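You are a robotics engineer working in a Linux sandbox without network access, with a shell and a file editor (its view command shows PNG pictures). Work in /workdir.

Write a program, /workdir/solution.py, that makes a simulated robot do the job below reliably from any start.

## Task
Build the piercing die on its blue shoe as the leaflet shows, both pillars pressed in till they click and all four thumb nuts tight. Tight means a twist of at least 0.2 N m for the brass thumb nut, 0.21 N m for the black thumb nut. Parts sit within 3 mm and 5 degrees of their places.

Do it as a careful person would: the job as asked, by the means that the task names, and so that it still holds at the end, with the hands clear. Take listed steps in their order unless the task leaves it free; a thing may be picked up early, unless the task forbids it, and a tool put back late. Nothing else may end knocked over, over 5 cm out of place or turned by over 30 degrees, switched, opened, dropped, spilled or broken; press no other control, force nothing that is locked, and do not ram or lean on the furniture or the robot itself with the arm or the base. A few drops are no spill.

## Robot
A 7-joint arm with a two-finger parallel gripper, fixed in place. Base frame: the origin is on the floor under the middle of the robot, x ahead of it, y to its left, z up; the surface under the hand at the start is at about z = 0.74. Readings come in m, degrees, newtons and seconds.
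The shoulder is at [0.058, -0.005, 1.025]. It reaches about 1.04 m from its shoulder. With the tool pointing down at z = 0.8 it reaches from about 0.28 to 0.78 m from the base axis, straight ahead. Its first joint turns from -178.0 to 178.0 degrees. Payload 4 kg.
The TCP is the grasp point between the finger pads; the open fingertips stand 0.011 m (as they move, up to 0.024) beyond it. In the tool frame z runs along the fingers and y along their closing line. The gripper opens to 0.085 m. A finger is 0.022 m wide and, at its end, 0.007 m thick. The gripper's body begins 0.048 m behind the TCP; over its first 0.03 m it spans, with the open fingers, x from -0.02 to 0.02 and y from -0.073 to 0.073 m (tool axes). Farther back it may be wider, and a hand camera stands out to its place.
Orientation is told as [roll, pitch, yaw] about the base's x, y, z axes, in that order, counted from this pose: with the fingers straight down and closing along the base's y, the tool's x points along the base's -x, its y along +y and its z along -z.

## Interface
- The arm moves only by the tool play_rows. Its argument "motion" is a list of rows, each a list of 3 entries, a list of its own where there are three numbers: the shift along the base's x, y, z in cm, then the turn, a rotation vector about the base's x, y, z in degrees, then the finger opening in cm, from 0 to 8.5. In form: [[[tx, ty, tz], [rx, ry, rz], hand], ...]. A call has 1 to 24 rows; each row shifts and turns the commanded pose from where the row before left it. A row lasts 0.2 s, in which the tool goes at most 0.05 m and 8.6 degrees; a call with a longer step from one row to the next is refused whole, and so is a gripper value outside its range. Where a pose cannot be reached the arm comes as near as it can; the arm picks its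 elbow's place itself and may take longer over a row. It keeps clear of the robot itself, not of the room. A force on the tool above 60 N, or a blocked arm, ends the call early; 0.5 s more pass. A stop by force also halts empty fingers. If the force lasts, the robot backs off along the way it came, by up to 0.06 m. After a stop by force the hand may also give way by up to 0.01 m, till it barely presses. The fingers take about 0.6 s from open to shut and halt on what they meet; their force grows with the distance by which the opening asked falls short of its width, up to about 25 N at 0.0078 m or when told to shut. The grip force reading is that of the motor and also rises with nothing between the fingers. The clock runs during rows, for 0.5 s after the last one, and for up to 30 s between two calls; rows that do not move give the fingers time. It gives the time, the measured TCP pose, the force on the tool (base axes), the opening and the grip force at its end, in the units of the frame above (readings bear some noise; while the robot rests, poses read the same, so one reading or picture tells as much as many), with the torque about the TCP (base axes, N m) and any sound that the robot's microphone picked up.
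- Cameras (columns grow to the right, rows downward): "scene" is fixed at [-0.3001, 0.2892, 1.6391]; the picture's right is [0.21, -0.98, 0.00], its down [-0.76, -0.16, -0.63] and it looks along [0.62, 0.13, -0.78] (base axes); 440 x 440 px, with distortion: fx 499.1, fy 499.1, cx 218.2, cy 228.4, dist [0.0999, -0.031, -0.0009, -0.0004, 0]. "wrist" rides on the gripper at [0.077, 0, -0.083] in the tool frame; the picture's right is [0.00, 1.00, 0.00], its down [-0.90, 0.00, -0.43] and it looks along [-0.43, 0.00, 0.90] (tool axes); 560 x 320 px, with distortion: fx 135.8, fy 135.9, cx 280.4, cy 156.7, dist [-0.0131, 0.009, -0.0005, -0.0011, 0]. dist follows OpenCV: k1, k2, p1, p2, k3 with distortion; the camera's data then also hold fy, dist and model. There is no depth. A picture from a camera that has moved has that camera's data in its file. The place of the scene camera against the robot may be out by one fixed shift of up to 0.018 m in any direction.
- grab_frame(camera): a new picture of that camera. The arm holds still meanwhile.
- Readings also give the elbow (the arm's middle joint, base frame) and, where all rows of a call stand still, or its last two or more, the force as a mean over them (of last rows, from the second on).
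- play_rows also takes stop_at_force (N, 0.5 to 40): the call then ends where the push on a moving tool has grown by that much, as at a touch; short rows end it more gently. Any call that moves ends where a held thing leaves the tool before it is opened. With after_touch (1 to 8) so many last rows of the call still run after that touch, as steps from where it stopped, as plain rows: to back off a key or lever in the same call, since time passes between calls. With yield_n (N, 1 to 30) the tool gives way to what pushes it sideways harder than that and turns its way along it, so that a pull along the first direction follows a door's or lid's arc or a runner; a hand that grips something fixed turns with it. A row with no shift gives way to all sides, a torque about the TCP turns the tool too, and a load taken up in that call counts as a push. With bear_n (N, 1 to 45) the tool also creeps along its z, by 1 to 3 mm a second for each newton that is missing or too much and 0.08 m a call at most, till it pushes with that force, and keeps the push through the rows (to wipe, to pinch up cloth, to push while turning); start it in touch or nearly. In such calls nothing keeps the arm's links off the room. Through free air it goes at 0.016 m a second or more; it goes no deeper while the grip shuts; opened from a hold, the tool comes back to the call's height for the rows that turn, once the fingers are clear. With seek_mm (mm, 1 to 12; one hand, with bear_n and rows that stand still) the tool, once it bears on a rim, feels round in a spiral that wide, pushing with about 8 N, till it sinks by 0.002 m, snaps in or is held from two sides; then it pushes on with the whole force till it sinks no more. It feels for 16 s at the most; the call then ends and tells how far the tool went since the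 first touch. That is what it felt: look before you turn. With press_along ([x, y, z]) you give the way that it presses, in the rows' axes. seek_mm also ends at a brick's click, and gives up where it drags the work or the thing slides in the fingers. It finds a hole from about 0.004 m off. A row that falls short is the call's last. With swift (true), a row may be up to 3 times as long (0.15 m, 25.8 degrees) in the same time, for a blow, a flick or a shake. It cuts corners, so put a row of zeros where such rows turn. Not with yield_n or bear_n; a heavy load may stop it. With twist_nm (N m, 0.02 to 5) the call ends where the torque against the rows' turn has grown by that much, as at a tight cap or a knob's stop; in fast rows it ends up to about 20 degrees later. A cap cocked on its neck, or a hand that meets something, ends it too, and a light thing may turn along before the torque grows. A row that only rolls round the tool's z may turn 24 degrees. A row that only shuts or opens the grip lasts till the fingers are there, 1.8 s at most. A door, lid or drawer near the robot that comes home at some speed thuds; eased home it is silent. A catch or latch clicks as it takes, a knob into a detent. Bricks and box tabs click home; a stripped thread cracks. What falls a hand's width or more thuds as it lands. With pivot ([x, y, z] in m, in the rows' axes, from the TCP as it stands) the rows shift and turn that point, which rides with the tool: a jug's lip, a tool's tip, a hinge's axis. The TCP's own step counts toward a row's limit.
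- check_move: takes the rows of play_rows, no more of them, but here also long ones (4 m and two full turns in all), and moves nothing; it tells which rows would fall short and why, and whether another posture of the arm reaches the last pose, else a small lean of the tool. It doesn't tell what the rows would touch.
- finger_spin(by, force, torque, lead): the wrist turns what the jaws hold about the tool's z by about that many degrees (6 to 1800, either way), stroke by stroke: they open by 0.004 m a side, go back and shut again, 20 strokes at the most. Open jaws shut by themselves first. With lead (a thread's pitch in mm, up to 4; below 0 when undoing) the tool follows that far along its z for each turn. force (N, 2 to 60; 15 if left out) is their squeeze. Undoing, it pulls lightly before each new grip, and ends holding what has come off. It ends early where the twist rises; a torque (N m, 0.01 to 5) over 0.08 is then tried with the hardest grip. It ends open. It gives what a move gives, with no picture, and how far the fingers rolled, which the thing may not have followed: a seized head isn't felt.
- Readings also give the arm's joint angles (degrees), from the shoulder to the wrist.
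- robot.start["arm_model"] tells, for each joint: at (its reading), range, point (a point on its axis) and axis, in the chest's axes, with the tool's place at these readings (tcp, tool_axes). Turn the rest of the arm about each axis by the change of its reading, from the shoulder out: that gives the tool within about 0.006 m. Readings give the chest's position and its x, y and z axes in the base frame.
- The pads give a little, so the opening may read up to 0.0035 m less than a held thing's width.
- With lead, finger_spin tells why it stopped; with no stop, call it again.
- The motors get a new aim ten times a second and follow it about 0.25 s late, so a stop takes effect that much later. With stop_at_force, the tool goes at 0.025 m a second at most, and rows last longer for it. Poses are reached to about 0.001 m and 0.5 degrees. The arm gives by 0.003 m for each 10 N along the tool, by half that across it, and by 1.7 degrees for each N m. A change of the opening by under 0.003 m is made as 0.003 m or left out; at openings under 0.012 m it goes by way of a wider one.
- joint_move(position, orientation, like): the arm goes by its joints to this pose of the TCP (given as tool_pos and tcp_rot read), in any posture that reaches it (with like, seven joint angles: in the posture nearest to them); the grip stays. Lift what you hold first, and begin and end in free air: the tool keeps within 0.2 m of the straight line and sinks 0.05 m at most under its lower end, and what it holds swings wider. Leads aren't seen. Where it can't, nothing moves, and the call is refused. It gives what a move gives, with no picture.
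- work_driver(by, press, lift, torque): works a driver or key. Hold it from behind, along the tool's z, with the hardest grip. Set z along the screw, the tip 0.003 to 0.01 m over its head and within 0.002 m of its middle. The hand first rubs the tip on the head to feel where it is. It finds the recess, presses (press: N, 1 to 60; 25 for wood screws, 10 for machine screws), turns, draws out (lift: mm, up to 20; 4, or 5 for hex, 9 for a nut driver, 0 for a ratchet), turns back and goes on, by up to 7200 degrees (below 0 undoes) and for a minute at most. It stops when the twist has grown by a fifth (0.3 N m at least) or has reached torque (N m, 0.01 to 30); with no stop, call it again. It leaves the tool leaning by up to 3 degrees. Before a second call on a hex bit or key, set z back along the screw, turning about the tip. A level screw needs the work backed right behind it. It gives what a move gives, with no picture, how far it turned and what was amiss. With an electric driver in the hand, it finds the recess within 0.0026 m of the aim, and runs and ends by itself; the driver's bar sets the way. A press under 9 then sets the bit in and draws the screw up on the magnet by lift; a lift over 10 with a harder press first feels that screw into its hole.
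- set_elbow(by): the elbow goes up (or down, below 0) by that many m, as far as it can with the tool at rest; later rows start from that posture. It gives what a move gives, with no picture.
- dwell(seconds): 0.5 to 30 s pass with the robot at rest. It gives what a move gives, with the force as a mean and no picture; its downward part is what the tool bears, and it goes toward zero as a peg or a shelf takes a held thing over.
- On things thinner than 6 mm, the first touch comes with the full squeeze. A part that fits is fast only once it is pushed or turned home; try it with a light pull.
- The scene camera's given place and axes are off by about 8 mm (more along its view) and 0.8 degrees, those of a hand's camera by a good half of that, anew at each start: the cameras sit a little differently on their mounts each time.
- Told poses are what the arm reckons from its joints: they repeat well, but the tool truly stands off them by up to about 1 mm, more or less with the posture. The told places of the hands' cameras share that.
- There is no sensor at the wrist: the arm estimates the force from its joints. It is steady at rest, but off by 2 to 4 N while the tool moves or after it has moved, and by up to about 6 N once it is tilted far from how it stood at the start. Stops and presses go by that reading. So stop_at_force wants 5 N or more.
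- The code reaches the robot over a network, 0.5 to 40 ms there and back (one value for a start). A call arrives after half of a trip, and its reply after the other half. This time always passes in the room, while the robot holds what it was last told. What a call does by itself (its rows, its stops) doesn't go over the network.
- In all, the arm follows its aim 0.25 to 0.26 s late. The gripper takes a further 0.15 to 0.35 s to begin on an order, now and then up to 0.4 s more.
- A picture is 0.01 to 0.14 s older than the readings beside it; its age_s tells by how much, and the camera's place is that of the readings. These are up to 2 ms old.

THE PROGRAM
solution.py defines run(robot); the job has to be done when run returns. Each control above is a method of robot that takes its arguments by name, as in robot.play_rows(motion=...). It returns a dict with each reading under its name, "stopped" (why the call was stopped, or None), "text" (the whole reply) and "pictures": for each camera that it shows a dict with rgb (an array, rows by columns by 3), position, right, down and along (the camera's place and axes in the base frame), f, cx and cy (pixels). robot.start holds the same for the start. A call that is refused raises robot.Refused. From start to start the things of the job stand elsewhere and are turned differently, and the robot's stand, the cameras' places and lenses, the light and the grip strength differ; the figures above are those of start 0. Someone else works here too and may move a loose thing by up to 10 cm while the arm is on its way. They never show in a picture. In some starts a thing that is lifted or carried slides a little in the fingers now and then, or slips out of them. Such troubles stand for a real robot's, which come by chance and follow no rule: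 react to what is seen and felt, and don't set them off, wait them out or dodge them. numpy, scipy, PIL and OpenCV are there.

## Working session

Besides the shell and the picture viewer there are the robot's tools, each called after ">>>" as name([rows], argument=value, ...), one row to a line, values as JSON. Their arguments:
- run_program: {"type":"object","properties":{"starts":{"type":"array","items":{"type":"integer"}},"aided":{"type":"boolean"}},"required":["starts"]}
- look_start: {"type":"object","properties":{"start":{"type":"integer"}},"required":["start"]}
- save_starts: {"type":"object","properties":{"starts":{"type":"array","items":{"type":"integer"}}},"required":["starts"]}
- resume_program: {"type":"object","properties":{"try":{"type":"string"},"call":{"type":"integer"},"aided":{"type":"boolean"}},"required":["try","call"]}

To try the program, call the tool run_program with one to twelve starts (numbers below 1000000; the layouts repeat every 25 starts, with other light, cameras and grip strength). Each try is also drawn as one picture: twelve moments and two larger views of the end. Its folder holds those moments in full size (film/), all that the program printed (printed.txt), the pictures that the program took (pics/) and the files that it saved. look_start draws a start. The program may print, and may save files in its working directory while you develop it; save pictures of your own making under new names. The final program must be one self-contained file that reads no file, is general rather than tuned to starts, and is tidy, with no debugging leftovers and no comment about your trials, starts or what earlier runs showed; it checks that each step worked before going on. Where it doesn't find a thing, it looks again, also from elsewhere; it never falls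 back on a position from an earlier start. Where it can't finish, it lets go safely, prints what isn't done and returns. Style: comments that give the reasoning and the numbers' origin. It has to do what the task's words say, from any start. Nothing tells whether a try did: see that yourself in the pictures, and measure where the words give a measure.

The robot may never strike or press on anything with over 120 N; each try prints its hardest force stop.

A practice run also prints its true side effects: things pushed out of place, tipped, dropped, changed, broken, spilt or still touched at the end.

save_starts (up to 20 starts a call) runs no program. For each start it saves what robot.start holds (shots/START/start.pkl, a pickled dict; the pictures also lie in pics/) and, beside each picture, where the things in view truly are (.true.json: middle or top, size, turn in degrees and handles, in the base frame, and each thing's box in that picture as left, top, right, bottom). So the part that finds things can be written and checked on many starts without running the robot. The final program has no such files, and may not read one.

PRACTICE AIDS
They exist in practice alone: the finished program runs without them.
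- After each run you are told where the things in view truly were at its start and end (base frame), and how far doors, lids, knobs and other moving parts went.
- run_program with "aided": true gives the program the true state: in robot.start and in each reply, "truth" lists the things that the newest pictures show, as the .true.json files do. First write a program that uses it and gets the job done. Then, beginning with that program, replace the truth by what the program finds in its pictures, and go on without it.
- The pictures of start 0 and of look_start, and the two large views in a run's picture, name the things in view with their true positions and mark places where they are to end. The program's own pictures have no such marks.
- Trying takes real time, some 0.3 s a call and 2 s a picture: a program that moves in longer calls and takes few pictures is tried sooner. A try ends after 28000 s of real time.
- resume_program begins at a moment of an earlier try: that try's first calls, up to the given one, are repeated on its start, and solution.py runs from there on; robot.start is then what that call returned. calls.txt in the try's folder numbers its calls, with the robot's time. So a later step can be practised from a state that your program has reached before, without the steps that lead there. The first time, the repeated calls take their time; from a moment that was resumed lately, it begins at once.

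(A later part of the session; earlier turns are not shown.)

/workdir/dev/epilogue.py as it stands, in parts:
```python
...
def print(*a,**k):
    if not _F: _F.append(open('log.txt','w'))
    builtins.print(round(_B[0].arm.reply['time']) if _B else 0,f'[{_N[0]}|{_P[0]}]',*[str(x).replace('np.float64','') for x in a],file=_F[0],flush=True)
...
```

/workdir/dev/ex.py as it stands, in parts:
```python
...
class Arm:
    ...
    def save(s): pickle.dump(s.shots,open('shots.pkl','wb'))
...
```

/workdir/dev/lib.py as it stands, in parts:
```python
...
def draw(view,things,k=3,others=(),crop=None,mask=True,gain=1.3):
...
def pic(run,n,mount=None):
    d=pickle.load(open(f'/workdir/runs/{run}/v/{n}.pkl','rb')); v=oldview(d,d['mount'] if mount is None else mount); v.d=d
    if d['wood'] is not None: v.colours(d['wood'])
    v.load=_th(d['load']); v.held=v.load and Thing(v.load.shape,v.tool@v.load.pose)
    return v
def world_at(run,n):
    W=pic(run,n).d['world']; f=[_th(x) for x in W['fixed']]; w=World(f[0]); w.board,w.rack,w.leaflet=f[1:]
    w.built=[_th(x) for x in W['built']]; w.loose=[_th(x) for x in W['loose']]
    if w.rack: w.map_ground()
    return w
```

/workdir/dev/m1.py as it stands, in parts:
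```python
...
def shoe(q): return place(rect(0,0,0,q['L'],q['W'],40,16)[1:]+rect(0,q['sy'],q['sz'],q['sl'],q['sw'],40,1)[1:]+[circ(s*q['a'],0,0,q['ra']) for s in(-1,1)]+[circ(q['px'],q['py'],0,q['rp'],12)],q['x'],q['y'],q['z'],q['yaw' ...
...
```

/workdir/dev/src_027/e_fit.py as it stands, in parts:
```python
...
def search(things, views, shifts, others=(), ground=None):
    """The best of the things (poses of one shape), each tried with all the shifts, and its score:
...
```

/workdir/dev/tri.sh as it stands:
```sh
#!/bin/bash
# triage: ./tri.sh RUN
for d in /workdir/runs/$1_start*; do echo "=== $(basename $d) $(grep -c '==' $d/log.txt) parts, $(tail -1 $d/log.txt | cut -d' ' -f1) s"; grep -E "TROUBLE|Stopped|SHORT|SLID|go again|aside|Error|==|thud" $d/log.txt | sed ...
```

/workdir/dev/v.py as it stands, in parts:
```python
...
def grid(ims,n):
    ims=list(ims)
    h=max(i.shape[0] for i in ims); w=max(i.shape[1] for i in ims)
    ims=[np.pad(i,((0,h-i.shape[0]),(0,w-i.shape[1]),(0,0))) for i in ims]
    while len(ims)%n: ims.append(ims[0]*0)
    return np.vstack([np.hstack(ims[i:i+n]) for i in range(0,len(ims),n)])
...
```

>>> run_program(starts=[14,15,16,17,18,19,20,21,22,23,24,25])

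```text
start 14: the program ran to its end; ended at 1404 s after 728 calls; force stops 0; side effects: none; picture: runs/028_start14/film.png
truly, at the start (base frame, m): die spring middle [0.576, 0.305, 0.779], turned 132.0 degrees; die spring middle [0.716, 0.232, 0.779], turned 90.0 degrees; die block middle [0.164, 0.45, 0.76], turned -140.0 degrees; stripper plate middle [0.032, 0.51, 0.758], turned -153.0 degrees; punch holder middle [0.308, 0.265, 0.775], turned -45.0 degrees; shank plate middle [0.541, 0.118, 0.779], turned 24.0 degrees; stop pin middle [0.336, 0.576, 0.785], turned -45.0 degrees; die button middle [0.438, 0.075, 0.76], turned -12.0 degrees; piercing punch middle [0.187, 0.626, 0.785], turned -45.0 degrees; die button middle [0.499, 0.418, 0.76], turned 1.0 degrees; piercing punch middle [0.23, 0.583, 0.785], turned -45.0 degrees; die button middle [0.624, 0.229, 0.76], turned -145.0 degrees; piercing punch middle [0.272, 0.541, 0.785], turned -45.0 degrees; guide pillar middle [0.24, 0.672, 0.825], turned -45.0 degrees; guide pillar middle [0.29, 0.622, 0.825], turned -45.0 degrees; brass thumb nut middle [0.655, 0.255, 0.759], turned -169.0 degrees
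truly, at the end (base frame, m): die spring middle [0.351, 0.449, 0.807], turned 169.0 degrees; die spring middle [0.492, 0.307, 0.807], turned 103.0 degrees; die block middle [0.421, 0.378, 0.782], turned -45.0 degrees; stripper plate middle [0.421, 0.378, 0.796], turned -45.0 degrees; punch holder middle [0.421, 0.378, 0.857], turned -45.0 degrees; shank plate middle [0.421, 0.378, 0.88], turned 135.0 degrees; guide pillar middle [0.492, 0.307, 0.818], turned -91.0 degrees; guide pillar middle [0.35, 0.449, 0.818], turned -61.0 degrees; black thumb nut middle [0.456, 0.342, 0.879], turned -98.0 degrees; black thumb nut middle [0.386, 0.413, 0.879], turned 82.0 degrees; die parts board middle [0.386, 0.343, 0.761], turned -45.0 degrees; die shoe middle [0.421, 0.378, 0.781], turned -45.0 degrees
19 built

start 15: the program ran to its end; ended at 1502 s after 753 calls; force stops 0; side effects: none; picture: runs/028_start15/film.png
truly, at the start (base frame, m): die spring middle [0.529, 0.231, 0.779], turned 143.0 degrees; die spring middle [0.712, 0.247, 0.779], turned -42.0 degrees; die block middle [0.194, 0.583, 0.76], turned -66.0 degrees; stripper plate middle [0.141, 0.499, 0.758], turned 127.0 degrees; punch holder middle [0.33, 0.346, 0.775], turned -61.0 degrees; shank plate middle [0.535, 0.137, 0.779], turned -51.0 degrees; stop pin middle [0.336, 0.647, 0.785], turned -45.0 degrees; die button middle [0.251, 0.313, 0.76], turned 130.0 degrees; piercing punch middle [0.187, 0.696, 0.785], turned -45.0 degrees; die button middle [0.395, 0.173, 0.76], turned 162.0 degrees; piercing punch middle [0.23, 0.654, 0.785], turned -45.0 degrees; die button middle [0.744, 0.28, 0.76], turned -31.0 degrees; piercing punch middle [0.272, 0.612, 0.785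], turned -45.0 degrees; guide pillar middle [0.24, 0.742, 0.825], turned -45.0 degrees; guide pillar middle [0.29, 0.693, 0.825], turned -45.0 degrees; brass thumb nut middle [0.46, 0.087, 0.759], turned 159.0 degrees
truly, at the end (base frame, m): die spring middle [0.351, 0.52, 0.807], turned 169.0 degrees; die spring middle [0.492, 0.377, 0.807], turned -13.0 degrees; die block middle [0.421, 0.448, 0.782], turned -45.0 degrees; stripper plate middle [0.421, 0.448, 0.796], turned -45.0 degrees; punch holder middle [0.421, 0.448, 0.857], turned -45.0 degrees; shank plate middle [0.422, 0.448, 0.88], turned 135.0 degrees; guide pillar middle [0.492, 0.378, 0.818], turned -75.0 degrees; guide pillar middle [0.351, 0.519, 0.818], turned -61.0 degrees; black thumb nut middle [0.456, 0.413, 0.879], turned -136.0 degrees; black thumb nut middle [0.386, 0.484, 0.879], turned 114.0 degrees; die parts board middle [0.386, 0.413, 0.761], turned -45.0 degrees; die shoe middle [0.421, 0.448, 0.781], turned -45.0 degrees
19 built

start 16: the program ran to its end; ended at 1397 s after 708 calls; force stops 0; side effects: none; picture: runs/028_start16/film.png
truly, at the start (base frame, m): die spring middle [0.564, 0.447, 0.779], turned 162.0 degrees; die spring middle [0.614, 0.204, 0.779], turned 1.0 degrees; die block middle [0.129, 0.629, 0.76], turned -66.0 degrees; stripper plate middle [0.196, 0.486, 0.758], turned -153.0 degrees; punch holder middle [0.343, 0.301, 0.775], turned -45.0 degrees; shank plate middle [0.573, 0.071, 0.779], turned 48.0 degrees; stop pin middle [0.371, 0.612, 0.785], turned -45.0 degrees; die button middle [0.569, 0.312, 0.76], turned 53.0 degrees; piercing punch middle [0.223, 0.661, 0.785], turned -45.0 degrees; die button middle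 [0.452, 0.279, 0.76], turned -168.0 degrees; piercing punch middle [0.265, 0.619, 0.785], turned -45.0 degrees; die button middle [0.405, 0.316, 0.76], turned 54.0 degrees; piercing punch middle [0.308, 0.576, 0.785], turned -45.0 degrees; guide pillar middle [0.276, 0.707, 0.825], turned -45.0 degrees; guide pillar middle [0.325, 0.658, 0.825], turned -45.0 degrees; brass thumb nut middle [0.425, 0.135, 0.759], turned -177.0 degrees
truly, at the end (base frame, m): die spring middle [0.385, 0.486, 0.807], turned 176.0 degrees; die spring middle [0.527, 0.344, 0.807], turned 16.0 degrees; die block middle [0.456, 0.414, 0.782], turned -45.0 degrees; stripper plate middle [0.456, 0.414, 0.796], turned -45.0 degrees; punch holder middle [0.456, 0.414, 0.857], turned -45.0 degrees; shank plate middle [0.456, 0.414, 0.88], turned 135.0 degrees; guide pillar middle [0.527, 0.343, 0.818], turned -91.0 degrees; guide pillar middle [0.386, 0.485, 0.818], turned -60.0 degrees; brass thumb nut middle [0.492, 0.379, 0.81], turned -5.0 degrees; brass thumb nut middle [0.421, 0.449, 0.81], turned 106.0 degrees; black thumb nut middle [0.491, 0.379, 0.879], turned -56.0 degrees; black thumb nut middle [0.421, 0.45, 0.879], turned -149.0 degrees; die parts board middle [0.421, 0.379, 0.761], turned -45.0 degrees; die shoe middle [0.456, 0.414, 0.781], turned -45.0 degrees
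19 built

start 17: the program ran to its end; ended at 2984 s after 1744 calls; force stops 0; side effects: none; picture: runs/028_start17/film.png
truly, at the start (base frame, m): die spring middle [0.48, 0.254, 0.779], turned -24.0 degrees; die spring middle [0.537, 0.199, 0.779], turned 41.0 degrees; die block middle [0.279, 0.484, 0.76], turned -45.0 degrees; stripper plate middle [0.19, 0.428, 0.758], turned 44.0 degrees; punch holder middle [0.409, 0.176, 0.775], turned -56.0 degrees; shank plate middle [0.608, 0.099, 0.779], turned 45.0 degrees; stop pin middle [0.442, 0.541, 0.785], turned -45.0 degrees; die button middle [0.672, -0.028, 0.76], turned -150.0 degrees; piercing punch middle [0.293, 0.59, 0.785], turned -45.0 degrees; die button middle [0.571, 0.139, 0.76], turned -112.0 degrees; piercing punch middle [0.336, 0.548, 0.785], turned -45.0 degrees; die button middle [0.831, 0.187, 0.76], turned 161.0 degrees; piercing punch middle [0.378, 0.506, 0.785], turned -45.0 degrees; guide pillar middle [0.346, 0.636, 0.825], turned -45.0 degrees; guide pillar middle [0.396, 0.587, 0.825], turned -45.0 degrees; brass thumb nut middle [0.754, 0.247, 0.759], turned -91.0 degrees
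truly, at the end (base frame, m): die spring middle [0.456, 0.414, 0.807], turned -9.0 degrees; die spring middle [0.598, 0.273, 0.807], turned 40.0 degrees; die block middle [0.526, 0.343, 0.782], turned 135.0 degrees; stripper plate middle [0.527, 0.343, 0.796], turned -45.0 degrees; punch holder middle [0.526, 0.343, 0.857], turned -45.0 degrees; shank plate middle [0.607, 0.033, 0.779], turned 47.0 degrees; piercing punch middle [0.476, 0.271, 0.757], turned 161.0 degrees; piercing punch middle [0.508, 0.362, 0.829], turned -90.0 degrees; piercing punch middle [0.527, 0.344, 0.829], turned 167.0 degrees; guide pillar middle [0.456, 0.414, 0.818], turned -88.0 degrees; guide pillar middle [0.598, 0.272, 0.818], turned 43.0 degrees; brass thumb nut middle [0.562, 0.308, 0.81], turned 67.0 degrees; brass thumb nut middle [0.491, 0.378, 0.81], turned -99.0 degrees; black thumb nut middle [0.684, 0.243, 0.759], turned -159.0 degrees; black thumb nut middle [0.777, 0.074, 0.759], turned -26.0 degrees; die parts board middle [0.491, 0.308, 0.761], turned -45.0 degrees
15 built

start 18: the program ran to its end; ended at 1418 s after 723 calls; force stops 0; side effects: none; picture: runs/028_start18/film.png
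truly, at the start (base frame, m): die spring middle [0.648, 0.188, 0.779], turned -45.0 degrees; die spring middle [0.55, 0.199, 0.779], turned -36.0 degrees; die block middle [0.194, 0.386, 0.76], turned 35.0 degrees; stripper plate middle [0.064, 0.493, 0.758], turned 177.0 degrees; punch holder middle [0.345, 0.25, 0.775], turned 119.0 degrees; shank plate middle [0.499, 0.067, 0.779], turned -45.0 degrees; stop pin middle [0.336, 0.576, 0.785], turned -45.0 degrees; die button middle [0.586, 0.037, 0.76], turned -128.0 degrees; piercing punch middle [0.187, 0.626, 0.785], turned -45.0 degrees; die button middle [0.469, 0.161, 0.76], turned 122.0 degrees; piercing punch middle [0.23, 0.583, 0.785], turned -45.0 degrees; die button middle [0.554, 0.255, 0.76], turned -36.0 degrees; piercing punch middle [0.272, 0.541, 0.785], turned -45.0 degrees; guide pillar middle [0.24, 0.672, 0.825], turned -45.0 degrees; guide pillar middle [0.29, 0.622, 0.825], turned -45.0 degrees; brass thumb nut middle [0.503, 0.429, 0.759], turned -165.0 degrees
truly, at the end (base frame, m): die spring middle [0.349, 0.449, 0.807], turned 0.0 degrees; die spring middle [0.491, 0.309, 0.807], turned -36.0 degrees; die block middle [0.421, 0.378, 0.782], turned 135.0 degrees; stripper plate middle [0.421, 0.379, 0.796], turned 135.0 degrees; punch holder middle [0.421, 0.378, 0.857], turned 135.0 degrees; shank plate middle [0.42, 0.379, 0.88], turned 135.0 degrees; guide pillar middle [0.491, 0.308, 0.818], turned -90.0 degrees; guide pillar middle [0.35, 0.449, 0.818], turned -60.0 degrees; black thumb nut middle [0.385, 0.414, 0.879], turned -146.0 degrees; black thumb nut middle [0.412, 0.07, 0.759], turned 21.0 degrees; die parts board middle [0.385, 0.343, 0.761], turned -45.0 degrees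; die shoe middle [0.421, 0.379, 0.781], turned -45.0 degrees
18 built

start 19: the program ran to its end; ended at 1692 s after 875 calls; force stops 0; side effects: none; picture: runs/028_start19/film.png
truly, at the start (base frame, m): die spring middle [0.525, 0.146, 0.779], turned 84.0 degrees; die spring middle [0.596, 0.243, 0.779], turned -44.0 degrees; die block middle [0.226, 0.417, 0.76], turned 35.0 degrees; stripper plate middle [0.143, 0.627, 0.758], turned -4.0 degrees; punch holder middle [0.413, 0.291, 0.775], turned -53.0 degrees; shank plate middle [0.716, 0.182, 0.779], turned 53.0 degrees; stop pin middle [0.371, 0.612, 0.785], turned -45.0 degrees; die button middle [0.462, 0.154, 0.76], turned 106.0 degrees; piercing punch middle [0.223, 0.661, 0.785], turned -45.0 degrees; die button middle [0.666, 0.385, 0.76], turned 145.0 degrees; piercing punch middle [0.265, 0.619, 0.785], turned -45.0 degrees; die button middle [0.615, 0.051, 0.76], turned 129.0 degrees; piercing punch middle [0.308, 0.576, 0.785], turned -45.0 degrees; guide pillar middle [0.276, 0.707, 0.825], turned -45.0 degrees; guide pillar middle [0.325, 0.658, 0.825], turned -45.0 degrees; brass thumb nut middle [0.502, 0.488, 0.759], turned 114.0 degrees
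truly, at the end (base frame, m): die spring middle [0.386, 0.484, 0.807], turned 131.0 degrees; die spring middle [0.526, 0.342, 0.807], turned -43.0 degrees; die block middle [0.456, 0.414, 0.782], turned 135.0 degrees; stripper plate middle [0.456, 0.414, 0.796], turned 135.0 degrees; punch holder middle [0.456, 0.414, 0.857], turned -45.0 degrees; shank plate middle [0.456, 0.414, 0.88], turned 134.0 degrees; guide pillar middle [0.527, 0.343, 0.818], turned -91.0 degrees; guide pillar middle [0.385, 0.485, 0.818], turned -61.0 degrees; black thumb nut middle [0.733, 0.342, 0.752], turned 70.0 degrees; black thumb nut middle [0.421, 0.45, 0.879], turned -29.0 degrees; die parts board middle [0.421, 0.378, 0.761], turned -45.0 degrees; die shoe middle [0.456, 0.414, 0.781], turned -45.0 degrees
18 built

start 20: the program ran to its end; ended at 1487 s after 742 calls; force stops 0; side effects: none; picture: runs/028_start20/film.png
truly, at the start (base frame, m): die spring middle [0.557, -0.207, 0.779], turned 176.0 degrees; die spring middle [0.695, -0.307, 0.755], turned 102.0 degrees; die block middle [0.442, 0.278, 0.76], turned 71.0 degrees; stripper plate middle [0.33, 0.246, 0.758], turned 111.0 degrees; punch holder middle [0.334, -0.011, 0.775], turned -64.0 degrees; shank plate middle [0.301, -0.26, 0.779], turned -112.0 degrees; stop pin middle [0.595, 0.22, 0.785], turned -90.0 degrees; die button middle [0.635, 0.144, 0.76], turned -46.0 degrees; piercing punch middle [0.525, 0.36, 0.785], turned -90.0 degrees; die button middle [0.611, -0.034, 0.76], turned 45.0 degrees; piercing punch middle [0.525, 0.3, 0.785], turned -90.0 degrees; die button middle [0.446, -0.163, 0.76], turned -44.0 degrees; piercing punch middle [0.525, 0.24, 0.785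], turned -90.0 degrees; guide pillar middle [0.595, 0.355, 0.825], turned -90.0 degrees; guide pillar middle [0.595, 0.285, 0.825], turned -90.0 degrees; brass thumb nut middle [0.502, -0.134, 0.759], turned -98.0 degrees
truly, at the end (base frame, m): die spring middle [0.516, 0.12, 0.807], turned -155.0 degrees; die spring middle [0.516, -0.08, 0.807], turned 120.0 degrees; die block middle [0.516, 0.02, 0.782], turned 90.0 degrees; stripper plate middle [0.515, 0.02, 0.796], turned 90.0 degrees; punch holder middle [0.515, 0.02, 0.857], turned 90.0 degrees; shank plate middle [0.515, 0.02, 0.88], turned 90.0 degrees; guide pillar middle [0.515, -0.08, 0.818], turned -136.0 degrees; guide pillar middle [0.515, 0.12, 0.818], turned -105.0 degrees; black thumb nut middle [0.516, 0.07, 0.879], turned 86.0 degrees; black thumb nut middle [0.515, -0.03, 0.879], turned -98.0 degrees; die shoe middle [0.515, 0.02, 0.781], turned -90.0 degrees; die parts board middle [0.465, 0.02, 0.761], turned -90.0 degrees; piercing die leaflet middle [0.783, 0.016, 0.873], turned -87.0 degrees
19 built

start 21: the program ran to its end; ended at 1654 s after 828 calls; force stops 0; side effects: none; picture: runs/028_start21/film.png
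truly, at the start (base frame, m): die spring middle [0.662, 0.212, 0.779], turned 18.0 degrees; die spring middle [0.716, 0.243, 0.779], turned 45.0 degrees; die block middle [0.11, 0.543, 0.76], turned -130.0 degrees; stripper plate middle [0.118, 0.415, 0.758], turned 9.0 degrees; punch holder middle [0.321, 0.314, 0.775], turned 140.0 degrees; shank plate middle [0.372, 0.109, 0.779], turned -39.0 degrees; stop pin middle [0.336, 0.576, 0.785], turned -45.0 degrees; die button middle [0.639, 0.127, 0.76], turned 92.0 degrees; piercing punch middle [0.187, 0.626, 0.785], turned -45.0 degrees; die button middle [0.458, 0.454, 0.76], turned 86.0 degrees; piercing punch middle [0.23, 0.583, 0.785], turned -45.0 degrees; die button middle [0.521, 0.107, 0.76], turned -130.0 degrees; piercing punch middle [0.272, 0.541, 0.785], turned -45.0 degrees; guide pillar middle [0.24, 0.672, 0.825], turned -45.0 degrees; guide pillar middle [0.29, 0.622, 0.825], turned -45.0 degrees; brass thumb nut middle [0.571, 0.004, 0.759], turned -54.0 degrees
truly, at the end (base frame, m): die spring middle [0.351, 0.449, 0.807], turned 61.0 degrees; die spring middle [0.493, 0.308, 0.807], turned 65.0 degrees; die block middle [0.421, 0.377, 0.782], turned -45.0 degrees; stripper plate middle [0.421, 0.377, 0.796], turned 135.0 degrees; punch holder middle [0.422, 0.378, 0.857], turned 135.0 degrees; shank plate middle [0.422, 0.377, 0.88], turned 135.0 degrees; guide pillar middle [0.492, 0.307, 0.818], turned -91.0 degrees; guide pillar middle [0.351, 0.449, 0.818], turned -61.0 degrees; black thumb nut middle [0.386, 0.413, 0.879], turned 102.0 degrees; black thumb nut middle [0.457, 0.342, 0.879], turned 12.0 degrees; die parts board middle [0.386, 0.343, 0.761], turned -45.0 degrees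; die shoe middle [0.421, 0.378, 0.781], turned -45.0 degrees
19 built

start 22: the program ran to its end; ended at 1434 s after 733 calls; force stops 0; side effects: none; picture: runs/028_start22/film.png
truly, at the start (base frame, m): die spring middle [0.759, 0.192, 0.779], turned 158.0 degrees; die spring middle [0.615, 0.324, 0.779], turned -29.0 degrees; die block middle [0.148, 0.541, 0.76], turned 108.0 degrees; stripper plate middle [0.146, 0.375, 0.758], turned 101.0 degrees; punch holder middle [0.343, 0.23, 0.775], turned -45.0 degrees; shank plate middle [0.501, 0.059, 0.779], turned 41.0 degrees; stop pin middle [0.371, 0.541, 0.785], turned -45.0 degrees; die button middle [0.459, 0.456, 0.76], turned 99.0 degrees; piercing punch middle [0.223, 0.59, 0.785], turned -45.0 degrees; die button middle [0.345, 0.293, 0.76], turned -67.0 degrees; piercing punch middle [0.265, 0.548, 0.785], turned -45.0 degrees; die button middle [0.583, 0.057, 0.76], turned 8.0 degrees; piercing punch middle [0.308, 0.506, 0.785], turned -45.0 degrees; guide pillar middle [0.276, 0.636, 0.825], turned -45.0 degrees; guide pillar middle [0.325, 0.587, 0.825], turned -45.0 degrees; brass thumb nut middle [0.482, 0.182, 0.759], turned 179.0 degrees
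truly, at the end (base frame, m): die spring middle [0.527, 0.272, 0.807], turned 173.0 degrees; die spring middle [0.385, 0.414, 0.807], turned -14.0 degrees; die block middle [0.456, 0.343, 0.782], turned -45.0 degrees; stripper plate middle [0.456, 0.343, 0.796], turned -45.0 degrees; punch holder middle [0.456, 0.343, 0.857], turned -45.0 degrees; shank plate middle [0.456, 0.343, 0.88], turned -46.0 degrees; guide pillar middle [0.527, 0.272, 0.818], turned -90.0 degrees; guide pillar middle [0.385, 0.414, 0.818], turned -60.0 degrees; brass thumb nut middle [0.491, 0.307, 0.81], turned -50.0 degrees; brass thumb nut middle [0.421, 0.378, 0.81], turned -129.0 degrees; black thumb nut middle [0.491, 0.307, 0.879], turned 156.0 degrees; black thumb nut middle [0.421, 0.378, 0.879], turned -160.0 degrees; die parts board middle [0.42, 0.307, 0.761], turned -45.0 degrees; die shoe middle [0.456, 0.343, 0.781], turned -45.0 degrees
19 built

start 23: the program ran to its end; ended at 3258 s after 1457 calls; force stops 0; side effects: none; picture: runs/028_start23/film.png
truly, at the start (base frame, m): die spring middle [0.703, 0.154, 0.779], turned 86.0 degrees; die spring middle [0.692, 0.269, 0.779], turned -35.0 degrees; die block middle [0.244, 0.52, 0.76], turned -45.0 degrees; stripper plate middle [0.104, 0.513, 0.758], turned -152.0 degrees; punch holder middle [0.317, 0.291, 0.775], turned -31.0 degrees; shank plate middle [0.523, 0.124, 0.779], turned -68.0 degrees; stop pin middle [0.407, 0.576, 0.785], turned -45.0 degrees; die button middle [0.434, 0.17, 0.76], turned -73.0 degrees; piercing punch middle [0.258, 0.626, 0.785], turned -45.0 degrees; die button middle [0.581, 0.037, 0.76], turned -36.0 degrees; piercing punch middle [0.301, 0.583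, 0.785], turned -45.0 degrees; die button middle [0.815, 0.213, 0.76], turned -142.0 degrees; piercing punch middle [0.343, 0.541, 0.785], turned -45.0 degrees; guide pillar middle [0.311, 0.672, 0.825], turned -45.0 degrees; guide pillar middle [0.361, 0.622, 0.825], turned -45.0 degrees; brass thumb nut middle [0.617, 0.17, 0.759], turned 118.0 degrees
truly, at the end (base frame, m): die spring middle [0.561, 0.308, 0.807], turned 101.0 degrees; die spring middle [0.42, 0.45, 0.807], turned -35.0 degrees; die block middle [0.491, 0.379, 0.782], turned 135.0 degrees; stripper plate middle [0.491, 0.379, 0.796], turned 135.0 degrees; punch holder middle [0.491, 0.378, 0.857], turned -45.0 degrees; shank plate middle [0.492, 0.378, 0.88], turned -45.0 degrees; guide pillar middle [0.562, 0.308, 0.818], turned -91.0 degrees; guide pillar middle [0.421, 0.449, 0.818], turned -59.0 degrees; brass thumb nut middle [0.456, 0.414, 0.81], turned -64.0 degrees; brass thumb nut middle [0.527, 0.343, 0.81], turned 175.0 degrees; black thumb nut middle [0.456, 0.413, 0.879], turned 37.0 degrees; black thumb nut middle [0.582, 0.227, 0.759], turned 172.0 degrees; die parts board middle [0.456, 0.343, 0.761], turned -45.0 degrees; die shoe middle [0.491, 0.378, 0.781], turned -45.0 degrees
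17 built

start 24: the program ran to its end; ended at 1763 s after 896 calls; force stops 0; side effects: none; picture: runs/028_start24/film.png
truly, at the start (base frame, m): die spring middle [0.822, 0.235, 0.779], turned 116.0 degrees; die spring middle [0.627, 0.372, 0.779], turned -156.0 degrees; die block middle [0.185, 0.602, 0.76], turned 138.0 degrees; stripper plate middle [0.147, 0.467, 0.758], turned 75.0 degrees; punch holder middle [0.378, 0.265, 0.775], turned -45.0 degrees; shank plate middle [0.561, 0.029, 0.779], turned -78.0 degrees; stop pin middle [0.407, 0.576, 0.785], turned -45.0 degrees; die button middle [0.546, 0.448, 0.76], turned 134.0 degrees; piercing punch middle [0.258, 0.626, 0.785], turned -45.0 degrees; die button middle [0.414, 0.343, 0.76], turned -159.0 degrees; piercing punch middle [0.301, 0.583, 0.785], turned -45.0 degrees; die button middle [0.78, 0.142, 0.76], turned 66.0 degrees; piercing punch middle [0.343, 0.541, 0.785], turned -45.0 degrees; guide pillar middle [0.311, 0.672, 0.825], turned -45.0 degrees; guide pillar middle [0.361, 0.622, 0.825], turned -45.0 degrees; brass thumb nut middle [0.674, 0.349, 0.759], turned 72.0 degrees
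truly, at the end (base frame, m): die spring middle [0.563, 0.307, 0.807], turned 124.0 degrees; die spring middle [0.42, 0.449, 0.807], turned -140.0 degrees; die block middle [0.491, 0.378, 0.782], turned -45.0 degrees; stripper plate middle [0.491, 0.378, 0.796], turned -45.0 degrees; punch holder middle [0.492, 0.377, 0.857], turned -45.0 degrees; shank plate middle [0.492, 0.377, 0.88], turned -45.0 degrees; guide pillar middle [0.562, 0.307, 0.818], turned -90.0 degrees; guide pillar middle [0.421, 0.448, 0.818], turned -59.0 degrees; black thumb nut middle [0.457, 0.413, 0.879], turned -161.0 degrees; black thumb nut middle [0.527, 0.342, 0.879], turned -36.0 degrees; die parts board middle [0.456, 0.342, 0.761], turned -45.0 degrees; die shoe middle [0.492, 0.378, 0.781], turned -45.0 degrees
19 built

start 25: the program ran to its end; ended at 2128 s after 1176 calls; force stops 0; side effects: none; picture: runs/028_start25/film.png
truly, at the start (base frame, m): die spring middle [0.554, 0.414, 0.779], turned 138.0 degrees; die spring middle [0.662, 0.174, 0.779], turned 73.0 degrees; die block middle [0.09, 0.631, 0.76], turned -66.0 degrees; stripper plate middle [0.073, 0.524, 0.758], turned -54.0 degrees; punch holder middle [0.252, 0.308, 0.775], turned -55.0 degrees; shank plate middle [0.48, 0.197, 0.779], turned 15.0 degrees; stop pin middle [0.301, 0.612, 0.785], turned -45.0 degrees; die button middle [0.561, 0.298, 0.76], turned -166.0 degrees; piercing punch middle [0.152, 0.661, 0.785], turned -45.0 degrees; die button middle [0.304, 0.352, 0.76], turned -65.0 degrees; piercing punch middle [0.194, 0.619, 0.785], turned -45.0 degrees; die button middle [0.699, 0.276, 0.76], turned 59.0 degrees; piercing punch middle [0.237, 0.576, 0.785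], turned -45.0 degrees; guide pillar middle [0.205, 0.707, 0.825], turned -45.0 degrees; guide pillar middle [0.255, 0.658, 0.825], turned -45.0 degrees; brass thumb nut middle [0.556, 0.062, 0.759], turned 163.0 degrees
truly, at the end (base frame, m): die spring middle [0.456, 0.343, 0.807], turned 139.0 degrees; die spring middle [0.315, 0.484, 0.807], turned 118.0 degrees; die block middle [0.385, 0.413, 0.782], turned -45.0 degrees; stripper plate middle [0.386, 0.414, 0.796], turned -45.0 degrees; punch holder middle [0.385, 0.413, 0.857], turned -45.0 degrees; shank plate middle [0.48, 0.197, 0.779], turned 15.0 degrees; piercing punch middle [0.367, 0.432, 0.829], turned -45.0 degrees; piercing punch middle [0.385, 0.413, 0.829], turned -33.0 degrees; piercing punch middle [0.225, 0.547, 0.784], turned -24.0 degrees; guide pillar middle [0.315, 0.484, 0.818], turned -61.0 degrees; guide pillar middle [0.456, 0.343, 0.818], turned -75.0 degrees; black thumb nut middle [0.746, 0.26, 0.75], turned 133.0 degrees; black thumb nut middle [0.58, 0.238, 0.759], turned -88.0 degrees; die shoe middle [0.385, 0.414, 0.781], turned -45.0 degrees; die parts board middle [0.35, 0.378, 0.761], turned -45.0 degrees
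15 built
```

```bash
cd /workdir; cat tmp/t10.out | cut -c1-200; ./dev/tri.sh 028 120 30
```

```text
=== 028_start14 19 parts, 1404 s
965 [511|83] == 16 shank plate 0.0
981 [520|85] TROUBLE the arm was held up (row 5: the held thing left the tool
=== 028_start15 19 parts, 1502 s
290 [155|36] == 5 stripper plate 0.0
302 [161|37] TROUBLE the fingers did not close on it squarely
1231 [627|97] == 18 black thumb nut 50.0
1280 [653|108] aside black thumb nut 0.2 1.0 lean 12 50 wrist 17 0 tilt 0
=== 028_start16 19 parts, 1398 s
=== 028_start17 16 parts, 2984 s
508 [273|41] == 7 brass thumb nut 50.0
508 [273|41] aside brass thumb nut 0.2 0.2 lean 10 10 wrist -5 0 tilt 0
719 [372|50] == 8 guide pillar -100.0
735 [381|52] TROUBLE the arm was held up (row 12: the held thing left the tool
830 [432|67] == 9 guide pillar 100.0
1231 [746|84] TROUBLE it does not go in
1498 [877|114] == 13 piercing punch -26.0
1705 [1036|121] TROUBLE it is not home
1985 [1223|138] TROUBLE it is not home
2078 [1272|153] == 14 piercing punch 0.0
2094 [1278|154] TROUBLE the fingers met something on the way down
2316 [1416|173] == 15 piercing punch 26.0
2421 [1468|196] TROUBLE the fingers did not close on it squarely
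2548 [1530|222] TROUBLE the fingers did not close on it squarely
2665 [1587|247] TROUBLE the fingers have no room to take it
2729 [1616|258] TROUBLE the fingers have no room to take it
2773 [1636|266] TROUBLE the fingers have no room to take it
2812 [1656|274] TROUBLE the fingers have no room to take it
2852 [1676|282] TROUBLE the fingers have no room to take it
2891 [1696|290] TROUBLE the fingers have no room to take it
2930 [1716|298] TROUBLE the fingers have no room to take it
2970 [1736|306] TROUBLE the fingers have no room to take it
2981 [1740|306] Stopped: piercing punch: the fingers have no room to take it. 
=== 028_start18 19 parts, 1418 s
463 [245|41] == 7 brass thumb nut 50.0
467 [248|42] TROUBLE it is no longer where it was
1224 [633|98] == 18 black thumb nut 50.0
1345 [688|123]    SHORT 22 from [ 63.  50. -56. 117.  56.  78.  -4.] to [ 77.  28. -45. 133.  34.  33. -83.] want ([-0.0
1345 [688|123]    go again
1358 [691|123]    SHORT 23 from [ 39.   8. -10.  97.   1.  75.  -8.] to [ 83.  23. -37. 133.  27.  31. -82.] want ([-0.0
1406 [719|137] Stopped: no black thumb nut is to be seen. 
=== 028_start19 19 parts, 1692 s
1135 [598|90] == 17 black thumb nut -50.0
1300 [686|132] aside black thumb nut 0.3 0.5 lean 18 30 wrist 29 0 tilt 0
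1509 [781|141] == 18 black thumb nut 50.0
1684 [871|183] Stopped: no black thumb nut is to be seen. 
=== 028_start20 19 parts, 1486 s
=== 028_start21 19 parts, 1654 s
536 [268|50] == 7 brass thumb nut 50.0
536 [268|50] aside brass thumb nut 0.5 0.0 lean 0 0 wrist -30 0 tilt 0
=== 028_start22 19 parts, 1434 s
=== 028_start23 18 parts, 3258 s
296 [158|36] == 5 stripper plate 0.0
319 [169|39] slide 0.54 0.4 [-0.7 -0.   4.4] 4 SLID
784 [401|56] == 10 die spring -100.0
795 [407|57] TROUBLE the fingers did not close on it squarely
1121 [587|93] == 17 black thumb nut -50.0
1136 [596|95]    < play_rows thud row 17: the held thing left the tool
1141 [596|95] TROUBLE the arm was held up (row 17: the held thing left the tool
1215 [634|109] slide 0.5 0.39 [0.9 0.  5. ] 4 SLID
1264 [656|110] TROUBLE it is not on its stud
1615 [789|113] TROUBLE it does not get tight
1762 [859|129] TROUBLE its thread does not catch
2133 [996|132] TROUBLE it does not get tight
2279 [1065|148] TROUBLE its thread does not catch
2648 [1201|151] TROUBLE it does not get tight
2793 [1271|167] TROUBLE its thread does not catch
3164 [1408|170] TROUBLE it does not get tight
3246 [1449|183] TROUBLE it slipped out of the fingers
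3255 [1453|183] Stopped: black thumb nut: it slipped out of the fingers. 
=== 028_start24 19 parts, 1763 s
273 [130|36] == 2 die button -26.0
290 [140|39] slide 0.42 0.33 [0.7 0.  9.1] 4 SLID
313 [155|40] TROUBLE it is not home
355 [176|43] aside die button 0.0 0.0 lean 0 0 wrist -59 0 tilt 0
365 [182|44] TROUBLE the fingers did not close on it squarely
408 [203|47] aside die button 0.0 0.0 lean 0 0 wrist 61 0 tilt 0
419 [209|48] TROUBLE the fingers did not close on it squarely
463 [230|51] aside die button 0.1 0.0 lean 0 0 wrist -89 0 tilt 0
615 [320|72] == 4 die button 26.0
615 [320|72] aside die button 0.1 2.5 lean 6 56 wrist 10 -57 tilt 24
=== 028_start25 16 parts, 2128 s
883 [451|71] == 13 piercing punch -26.0
1158 [688|77] TROUBLE it does not go in
1336 [776|99] == 15 piercing punch 26.0
1418 [821|119] TROUBLE the fingers met something on the way down
1528 [877|142] TROUBLE the fingers did not close on it squarely
1637 [933|165] TROUBLE the fingers did not close on it squarely
1748 [989|188] TROUBLE the fingers did not close on it squarely
1827 [1032|207] TROUBLE the fingers have no room to take it
1928 [1081|229] TROUBLE the fingers have no room to take it
2118 [1172|271] Stopped: no piercing punch is to be seen. 
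```

```bash
cd /workdir; awk '/== 9 guide/,/== 10 die/' runs/028_start17/log.txt | cut -c1-140 | awk '!/peck/ || ++n<22' | head -90
```

```text
830 [432|67] == 9 guide pillar 100.0
874 [455|78] study guide pillar -> ('guide pillar', (0.44), array([-151.9,  -27.6,   -9.2]), (94.2), -78)
874 [455|78] plan guide pillar 2.2 0.7 lean 56 40 wrist -3 60
888 [459|79] again guide pillar 0.45 [-1.  1.  0.]
888 [459|79] take [-1.9  1.   0. ] joints [ 61.  44.   4. 138. -12. -57.  15.]
894 [462|79] grip 0.0191 [ 1.1 -0.5  0. ]
894 [463|80] gauge [ 0.5 -0.1  0.2] 0.9 0.55
904 [467|81] slide 0.23 0.24 [-0.3  0.   2. ] 4 
904 [467|81] gauge [ 0.2 -0.3 -0. ] 0.1 0.34
904 [467|81] aim [ 0.3 -0.1 -0.1] -0.04 0.95 [(0.7)]
909 [470|81] peck [0. 0.] 0.2
914 [474|81] peck [1.3 0. ] 0.2
918 [478|81] peck [-1.3  0. ] -0.2
923 [482|81] peck [0.6 1.1] 0.1
928 [486|81] peck [-0.6 -1.1] 0.1
932 [490|81] peck [ 0.6 -1.1] 0.2
937 [494|81] peck [-0.6  1.1] -0.0
942 [498|81] peck [2.6 0. ] 0.4
946 [502|81] peck [-2.6  0. ] -0.2
951 [506|81] peck [2.  1.1] 0.3
956 [510|81] peck [-2.  -1.1] -0.2
960 [514|81] peck [ 2.  -1.1] 0.2
965 [518|81] peck [-2.   1.1] -0.0
970 [522|81] peck [3.9 0. ] 0.3
975 [526|81] peck [-3.9  0. ] -0.4
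979 [530|81] peck [5.2 0. ] 0.3
984 [534|81] peck [-5.2  0. ] -0.6
986 [537|82] slide 0.23 0.23 [-0.9  0.   1.2] 4 
986 [537|82] gauge [ 0.2 -0.2 -0. ] 0.2 0.34
986 [537|82] aim [ 0.3 -0.   0. ] -0.06 0.91 [(0.2)]
991 [540|82] peck [0. 0.] -0.0
995 [544|82] peck [1.3 0. ] 0.2
1000 [548|82] peck [-1.3  0. ] -0.1
1005 [552|82] peck [0.6 1.1] 0.1
1068 [607|83] slide 0.23 0.2 [-1.  -0.   1.3] 4 
1068 [607|83] gauge [-0.2 -0.1 -0. ] 0.6 0.37
1068 [607|83] aim [0.5 0.1 0.2] -0.05 0.94 [(0.5)]
1150 [677|84] slide 0.26 0.23 [-1.  -0.   1.3] 4 
1150 [677|84] gauge [ 0.2  0.  -0. ] 0.2 0.35
1150 [677|84] aim [ 0.7 -0.2 -0.5] -0.12 0.94 [(0.2)]
1231 [746|84] TROUBLE it does not go in
1272 [761|87] shoe [-0.3  0.1  0. ] 0.1 0.58
1272 [761|87] aim [-0.2  0.   0.5] 0.07 0.88 [(0.0)]
1272 [761|87] seated 0.11 [-0.5 -0.5  0. ] 0.0
1318 [783|98] study guide pillar -> ('guide pillar', (0.45), array([-152.6,  -29.2,   -9.2]), (93.1), -80)
1318 [783|98] plan guide pillar 1.7 1.0 lean 36 60 wrist -8 -62
1331 [787|99] again guide pillar 0.44 [0. 1. 0.]
1331 [787|99] take [-1.   1.1  0. ] joints [ 90.  39.  40. 121.  52.  -8. -59.]
1338 [790|99] grip 0.0188 [ 0.9 -0.9  0.8]
1338 [791|100] gauge [-0.4 -0.8  0. ] 0.2 0.62
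1353 [796|101] slide 0.3 0.3 [0.4 0.  1.2] 4 
1353 [796|101] gauge [ 0.8  1.  -0. ] 0.1 0.54
1353 [796|101] aim [-0.7  0.   0.2] 0.15 0.9 [(0.2)]
1369 [808|101] down 0.9 [ 1.4 -0.8] [ 2. -2.  6.]
1369 [809|101]    < play_rows snap None
1372 [809|101] press -6.5 True [-2. -4. 17.]
1377 [813|102] aim [-1.4  0.1  0.1] 0.18 0.92 [(0.0)]
1377 [813|102] seated 0.29 [0.5 0.5 0. ] 0.0
1389 [818|102] touched 0.3
1389 [818|102] == 10 die spring -100.0
```

```bash
cd /workdir; awk '/== 13 /,/== 15 /' runs/028_start25/log.txt | cut -c1-140 | awk '!/peck/ || ++n<22' | head -70; ps aux | grep t10 | head -3
```

```text
883 [451|71] == 13 piercing punch -26.0
883 [451|71] plan piercing punch 0.0 0.1 lean 0 0 wrist 2 50
889 [454|72] take [-0.1 -0.2  0. ] joints [ 66.  48. -16.  63.  13.  70.  -6.]
894 [457|72] grip 0.0128 [0.5 0.2 0.1]
894 [458|73] gauge [ 0.7 -0.3  0. ] 0.1 0.87
902 [461|74] slide 0.5 0.47 [ 1.  -0.   2.9] 4 
902 [461|74] gauge [0.2 0.3 0. ] 0.1 0.84
902 [461|74] aim [ 0.1  0.3 -0.3] -0.32 0.74 [(0.1)]
907 [464|74] peck [0. 0.] 0.4
911 [468|74] peck [1.3 0. ] 0.5
916 [472|74] peck [-1.3  0. ] 0.4
921 [476|74] peck [0.6 1.1] 0.4
926 [480|74] peck [-0.6 -1.1] 0.6
930 [484|74] peck [ 0.6 -1.1] 0.3
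935 [488|74] peck [-0.6  1.1] 0.2
940 [492|74] peck [2.6 0. ] -0.1
944 [496|74] peck [-2.6  0. ] -0.2
949 [500|74] peck [2.  1.1] -0.4
954 [504|74] peck [-2.  -1.1] -0.4
958 [508|74] peck [ 2.  -1.1] -0.9
962 [511|74] peck [-2.   1.1] -1.0
965 [514|74] peck [3.9 0. ] -1.2
968 [517|74] peck [-3.9  0. ] -1.2
973 [521|74] peck [5.2 0. ] -1.4
976 [524|74] peck [-5.2  0. ] -1.4
978 [527|75] slide 0.28 0.28 [-1.  0.  3.] 0 
978 [527|75] gauge [0.4 0.1 0. ] 0.6 0.53
978 [527|75] aim [-0.   0.4 -0.5] -0.38 0.67 [(0.3)]
983 [530|75] peck [0. 0.] -1.4
988 [534|75] peck [1.3 0. ] -1.4
991 [537|75] peck [-1.3  0. ] -1.5
995 [541|75] peck [0.6 1.1] -1.7
1041 [583|76] slide 0.24 0.24 [-0. -0.  2.] 0 
1041 [583|76] gauge [0. 0. 0.] 0.2 0.33
1041 [583|76] aim [-0.   0.  -0.6] -0.27 0.73 [(0.2)]
1099 [636|77] slide 0.24 0.24 [-0.  0.  3.] 0 
1099 [636|77] gauge [0.7 0.1 0. ] 0.3 0.41
1099 [636|77] aim [-0.   0.4 -0.7] -0.24 0.72 [(0.4)]
1158 [688|77] TROUBLE it does not go in
1233 [722|88] study piercing punch -> ('piercing punch', (0.2), array([-68.5, 106.6, -18.5]), (93.2), -2)
1252 [730|91] study piercing punch -> ('piercing punch', (0.19), array([-44.6, 107.6, -16.1]), (91.5), -2)
1252 [730|91] plan piercing punch 0.0 0.1 lean 0 0 wrist 23 50
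1259 [733|92] take [-0.  -0.1  0. ] joints [ 76.  59. -20.  40.  17.  83.  16.]
1265 [736|92] grip 0.0128 [ 0.2 -0.1  0.3]
1265 [737|93] gauge [ 1.1  0.2 -0. ] 0.1 0.91
1274 [741|94] slide 0.49 0.46 [ 1.  -0.   1.8] 4 
1274 [741|94] gauge [-0.3  0.1 -0. ] 0.3 0.92
1274 [741|94] aim [ 0.   0.5 -0.2] -0.35 0.73 [(0.3)]
1282 [744|94] down 0.2 [-0.2  0.2] [-1. -1.  6.]
1286 [748|95] aim [-0.2  0.1  0.1] -0.22 0.75 [(0.0)]
1286 [748|95] seated 0.6 [ 0.  -0.5  2. ] 0.0
1295 [753|95] touched -0.2
1295 [753|95] == 14 piercing punch 0.0
1295 [753|95] plan piercing punch 0.0 0.1 lean 0 0 wrist -3 53
1300 [756|96] take [-0.2 -0.2  0. ] joints [ 72.  53. -15.  53.  12.  75.  -9.]
1306 [759|96] grip 0.0128 [ 0.4 -0.4  0.3]
1306 [760|97] gauge [ 0.9 -0.4 -0. ] 0.1 0.86
1314 [764|98] slide 0.48 0.45 [1.  0.  1.8] 4 
1314 [764|98] gauge [-0.   0.5  0. ] 0.1 0.9
1314 [764|98] aim [ 0.4  0.  -0.3] -0.19 0.79 [(0.1)]
1322 [767|98] down 0.5 [0.1 0.6] [-2. -1.  6.]
1326 [771|99] aim [ 0.2 -0.2  0.1] -0.21 0.7 [(0.0)]
1326 [771|99] seated 0.62 [0.  0.5 3. ] 0.0
1336 [776|99] touched -0.1
1336 [776|99] == 15 piercing punch 26.0
agent     8099  0.0  0.0   4320  2648 ?        S    11:30   0:00 grep t10
```

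```bash
cd /workdir/dev; cat t13.py; cat v.py; cat ../tmp/t10.out
```

```text
from lib import *
import sys
r=sys.argv[1]; ns=[int(x) for x in sys.argv[2].split(',')]; half=int(sys.argv[3]) if len(sys.argv)>3 else 80
ims=[]
for n in ns:
    v=pic(r,n); w=world_at(r,n)
    ctr=v.held.middle if v.held else w.shoe.pose((0,0,.02))
    th=([v.held] if v.held else [])
    if len(sys.argv)>4: th=th+w.built+w.loose+[w.shoe]
    im=draw(v,th,3,crop=(ctr,half),mask=False,others=th).copy(); cv2.putText(im,str(n),(5,20),0,.7,(255,255,0),2); ims.append(im)
save(grid(ims,3))
import pickle,cv2,numpy as np,sys
def load(run): return pickle.load(open(f'/workdir/runs/{run}/shots.pkl','rb'))
def grid(ims,n):
    ims=list(ims)
    h=max(i.shape[0] for i in ims); w=max(i.shape[1] for i in ims)
    ims=[np.pad(i,((0,h-i.shape[0]),(0,w-i.shape[1]),(0,0))) for i in ims]
    while len(ims)%n: ims.append(ims[0]*0)
    return np.vstack([np.hstack(ims[i:i+n]) for i in range(0,len(ims),n)])
def up(im,k): return cv2.resize(im,None,fx=k,fy=k,interpolation=cv2.INTER_CUBIC)
def save(im,name='m',gain=1.0): cv2.imwrite(f'/workdir/tmp/{name}.png',np.clip(im[:,:,::-1]*float(gain),0,255).astype('u1'))
```

```bash
cd /workdir/dev; cat > t22.py <<'E'
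"""run:pic[,pic] ... montage of held part, raw and with overlay"""
from lib import *
ims=[]
half=int(os.environ.get('H',60)); k=int(os.environ.get('K',4))
for a in sys.argv[1:]:
  r,ns=a.split(':')
  for n in ns.split(','):
    v=pic(r,int(n)); w=world_at(r,int(n))
    ctr=v.held.pose((0,0,v.held.shape.low[2]/2)) if v.held else w.shoe.pose((0,0,.02))
    th=([v.held] if v.held else [])+w.built[-int(os.environ.get('B',1)):]+[w.shoe]
    im=draw(v,th if not os.environ.get('RAW') else [],k,crop=(ctr,half),mask=False,others=th).copy(); cv2.putText(im,n,(5,20),0,.7,(255,255,0),2); ims.append(im)
save(grid(ims,int(os.environ.get('N',3))))
E
H=50 python3 t22.py 028_start25:73,74,93 028_start17:79,80,81
```

```text
(no output)
```

View /workdir/tmp/m.png

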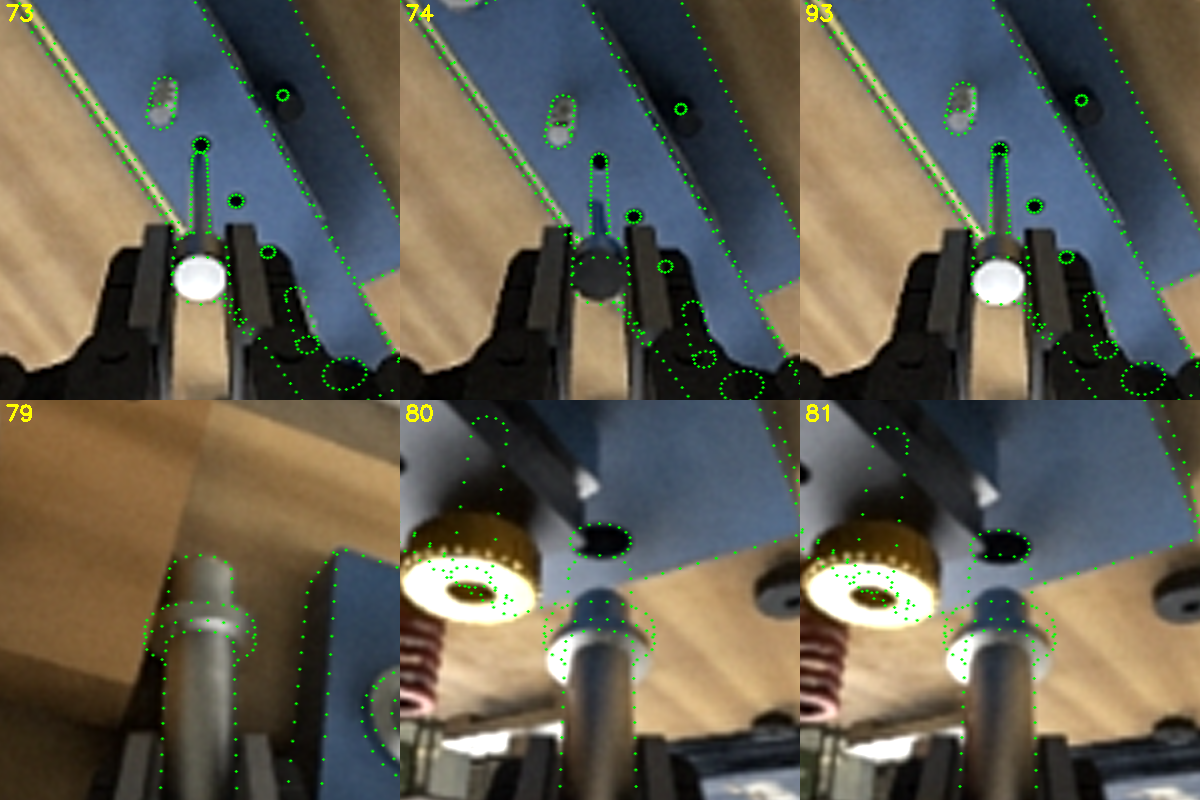

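```bash
cd /workdir/dev; cat > t23.py <<'E'
"""peck statistics"""
import sys,glob,re,collections
S=collections.defaultdict(list)
for r in sys.argv[1].split(','):
 for f in sorted(glob.glob(f'/workdir/runs/{r}_start*/log.txt')):
  part=None;seq=[]
  def fl():
    if seq: S[part].append((f.split('/')[3],list(seq))); seq.clear()
  for l in open(f):
    m=re.search(r'== \d+ ([a-z ]+) ',l)
    if m: fl(); part=m.group(1)
    m=re.search(r'peck \[(.*)\] (\S+)',l)
    if m: seq.append((tuple(map(float,m.group(1).split())),float(m.group(2))))
    elif ' aim ' in l or 'TROUBLE' in l: fl()
  fl()
for p,L in S.items():
    first=sum(len(s)==1 and s[0][1]<-3 for _,s in L)
    print(p,first,'/',len(L))
    for r,s in L:
        if len(s)>1 or s[0][1]>=-3: print('    ',r,len(s),s[-1][0],[h for _,h in s][:12])
E
python3 t23.py 027,028
```

```text
stop pin 12 / 13
     028_start24 3 (-1.3, 0.0) [1.8, 1.6, -5.4]
die block 12 / 13
     028_start24 1 (0.0, 0.0) [-1.7]
die button 37 / 40
     028_start17 7 (-0.6, 1.1) [-0.7, -0.2, -0.8, -0.5, -0.1, -0.6, -4.3]
     028_start19 3 (-1.3, 0.0) [0.8, 0.8, -5.2]
     028_start24 3 (-1.3, 0.0) [0.9, 0.9, -4.8]
stripper plate 13 / 13
guide pillar 25 / 30
     028_start17 17 (-5.2, 0.0) [0.2, 0.2, -0.2, 0.1, 0.1, 0.2, -0.0, 0.4, -0.2, 0.3, -0.2, 0.2]
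     028_start17 17 (-5.2, 0.0) [-0.0, 0.2, -0.1, 0.1, -0.1, -0.2, -0.1, 0.2, -0.7, 0.1, -0.6, -0.0]
     028_start17 17 (-5.2, 0.0) [-0.1, -0.0, -0.2, -0.2, -0.2, -0.1, -0.0, 0.5, -0.5, 0.1, -0.4, -0.0]
     028_start17 17 (-5.2, 0.0) [0.7, 0.7, 0.1, 0.5, 0.4, 0.7, 0.6, 0.8, -0.0, 0.7, 0.4, 0.5]
     028_start17 3 (-1.3, 0.0) [-0.6, -0.3, -4.7]
die spring 26 / 26
punch holder 13 / 13
piercing punch 34 / 49
     028_start17 1 (0.0, 0.0) [6.0]
     028_start17 17 (-5.2, 0.0) [-0.3, -0.3, -0.6, -0.2, -0.3, -0.4, -0.5, -0.7, -0.8, -0.8, -0.9, -0.8]
     028_start17 17 (-5.2, 0.0) [-1.7, -1.8, -2.0, -1.9, -1.9, -2.0, -2.1, -2.1, -2.0, -2.2, -2.2, -2.2]
     028_start17 4 (0.6, 1.1) [-2.9, -2.8, -3.0, -3.1]
     028_start17 17 (-5.2, 0.0) [0.1, 0.2, 0.0, 0.2, 0.0, 0.1, 0.0, 0.0, 0.0, -0.1, -0.3, -0.2]
     028_start17 17 (-5.2, 0.0) [0.8, 0.6, -0.1, 0.1, -0.6, -1.4, -1.5, -1.7, -1.8, -2.0, -2.1, -2.3]
     028_start17 17 (-5.2, 0.0) [0.6, 0.3, 0.4, 0.4, 0.6, 0.5, 0.4, 0.4, 0.3, 0.4, 0.3, 0.7]
     028_start17 3 (-1.3, 0.0) [-0.7, -0.7, -4.3]
     028_start19 9 (-2.6, 0.0) [0.5, 0.3, 0.2, 0.4, 0.3, 0.4, 0.3, 0.4, -5.2]
     028_start20 3 (-1.3, 0.0) [-0.1, -0.1, -4.7]
     028_start22 3 (-1.3, 0.0) [0.8, 0.8, -4.6]
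     028_start25 17 (-5.2, 0.0) [0.4, 0.5, 0.4, 0.4, 0.6, 0.3, 0.2, -0.1, -0.2, -0.4, -0.4, -0.9]
     028_start25 17 (-5.2, 0.0) [-1.4, -1.4, -1.5, -1.7, -1.7, -2.1, -1.9, -2.1, -2.2, -2.3, -2.2, -2.1]
     028_start25 17 (-5.2, 0.0) [-2.3, -2.2, -2.4, -2.2, -2.1, -2.1, -2.3, -2.4, -2.6, -2.4, -2.6, -2.4]
     028_start25 17 (-5.2, 0.0) [-2.4, -2.4, -2.4, -2.6, -2.5, -2.6, -2.5, -2.4, -2.6, -2.5, -2.6, -2.6]
shank plate 11 / 12
     028_start18 1 (0.0, 0.0) [3.5]
```

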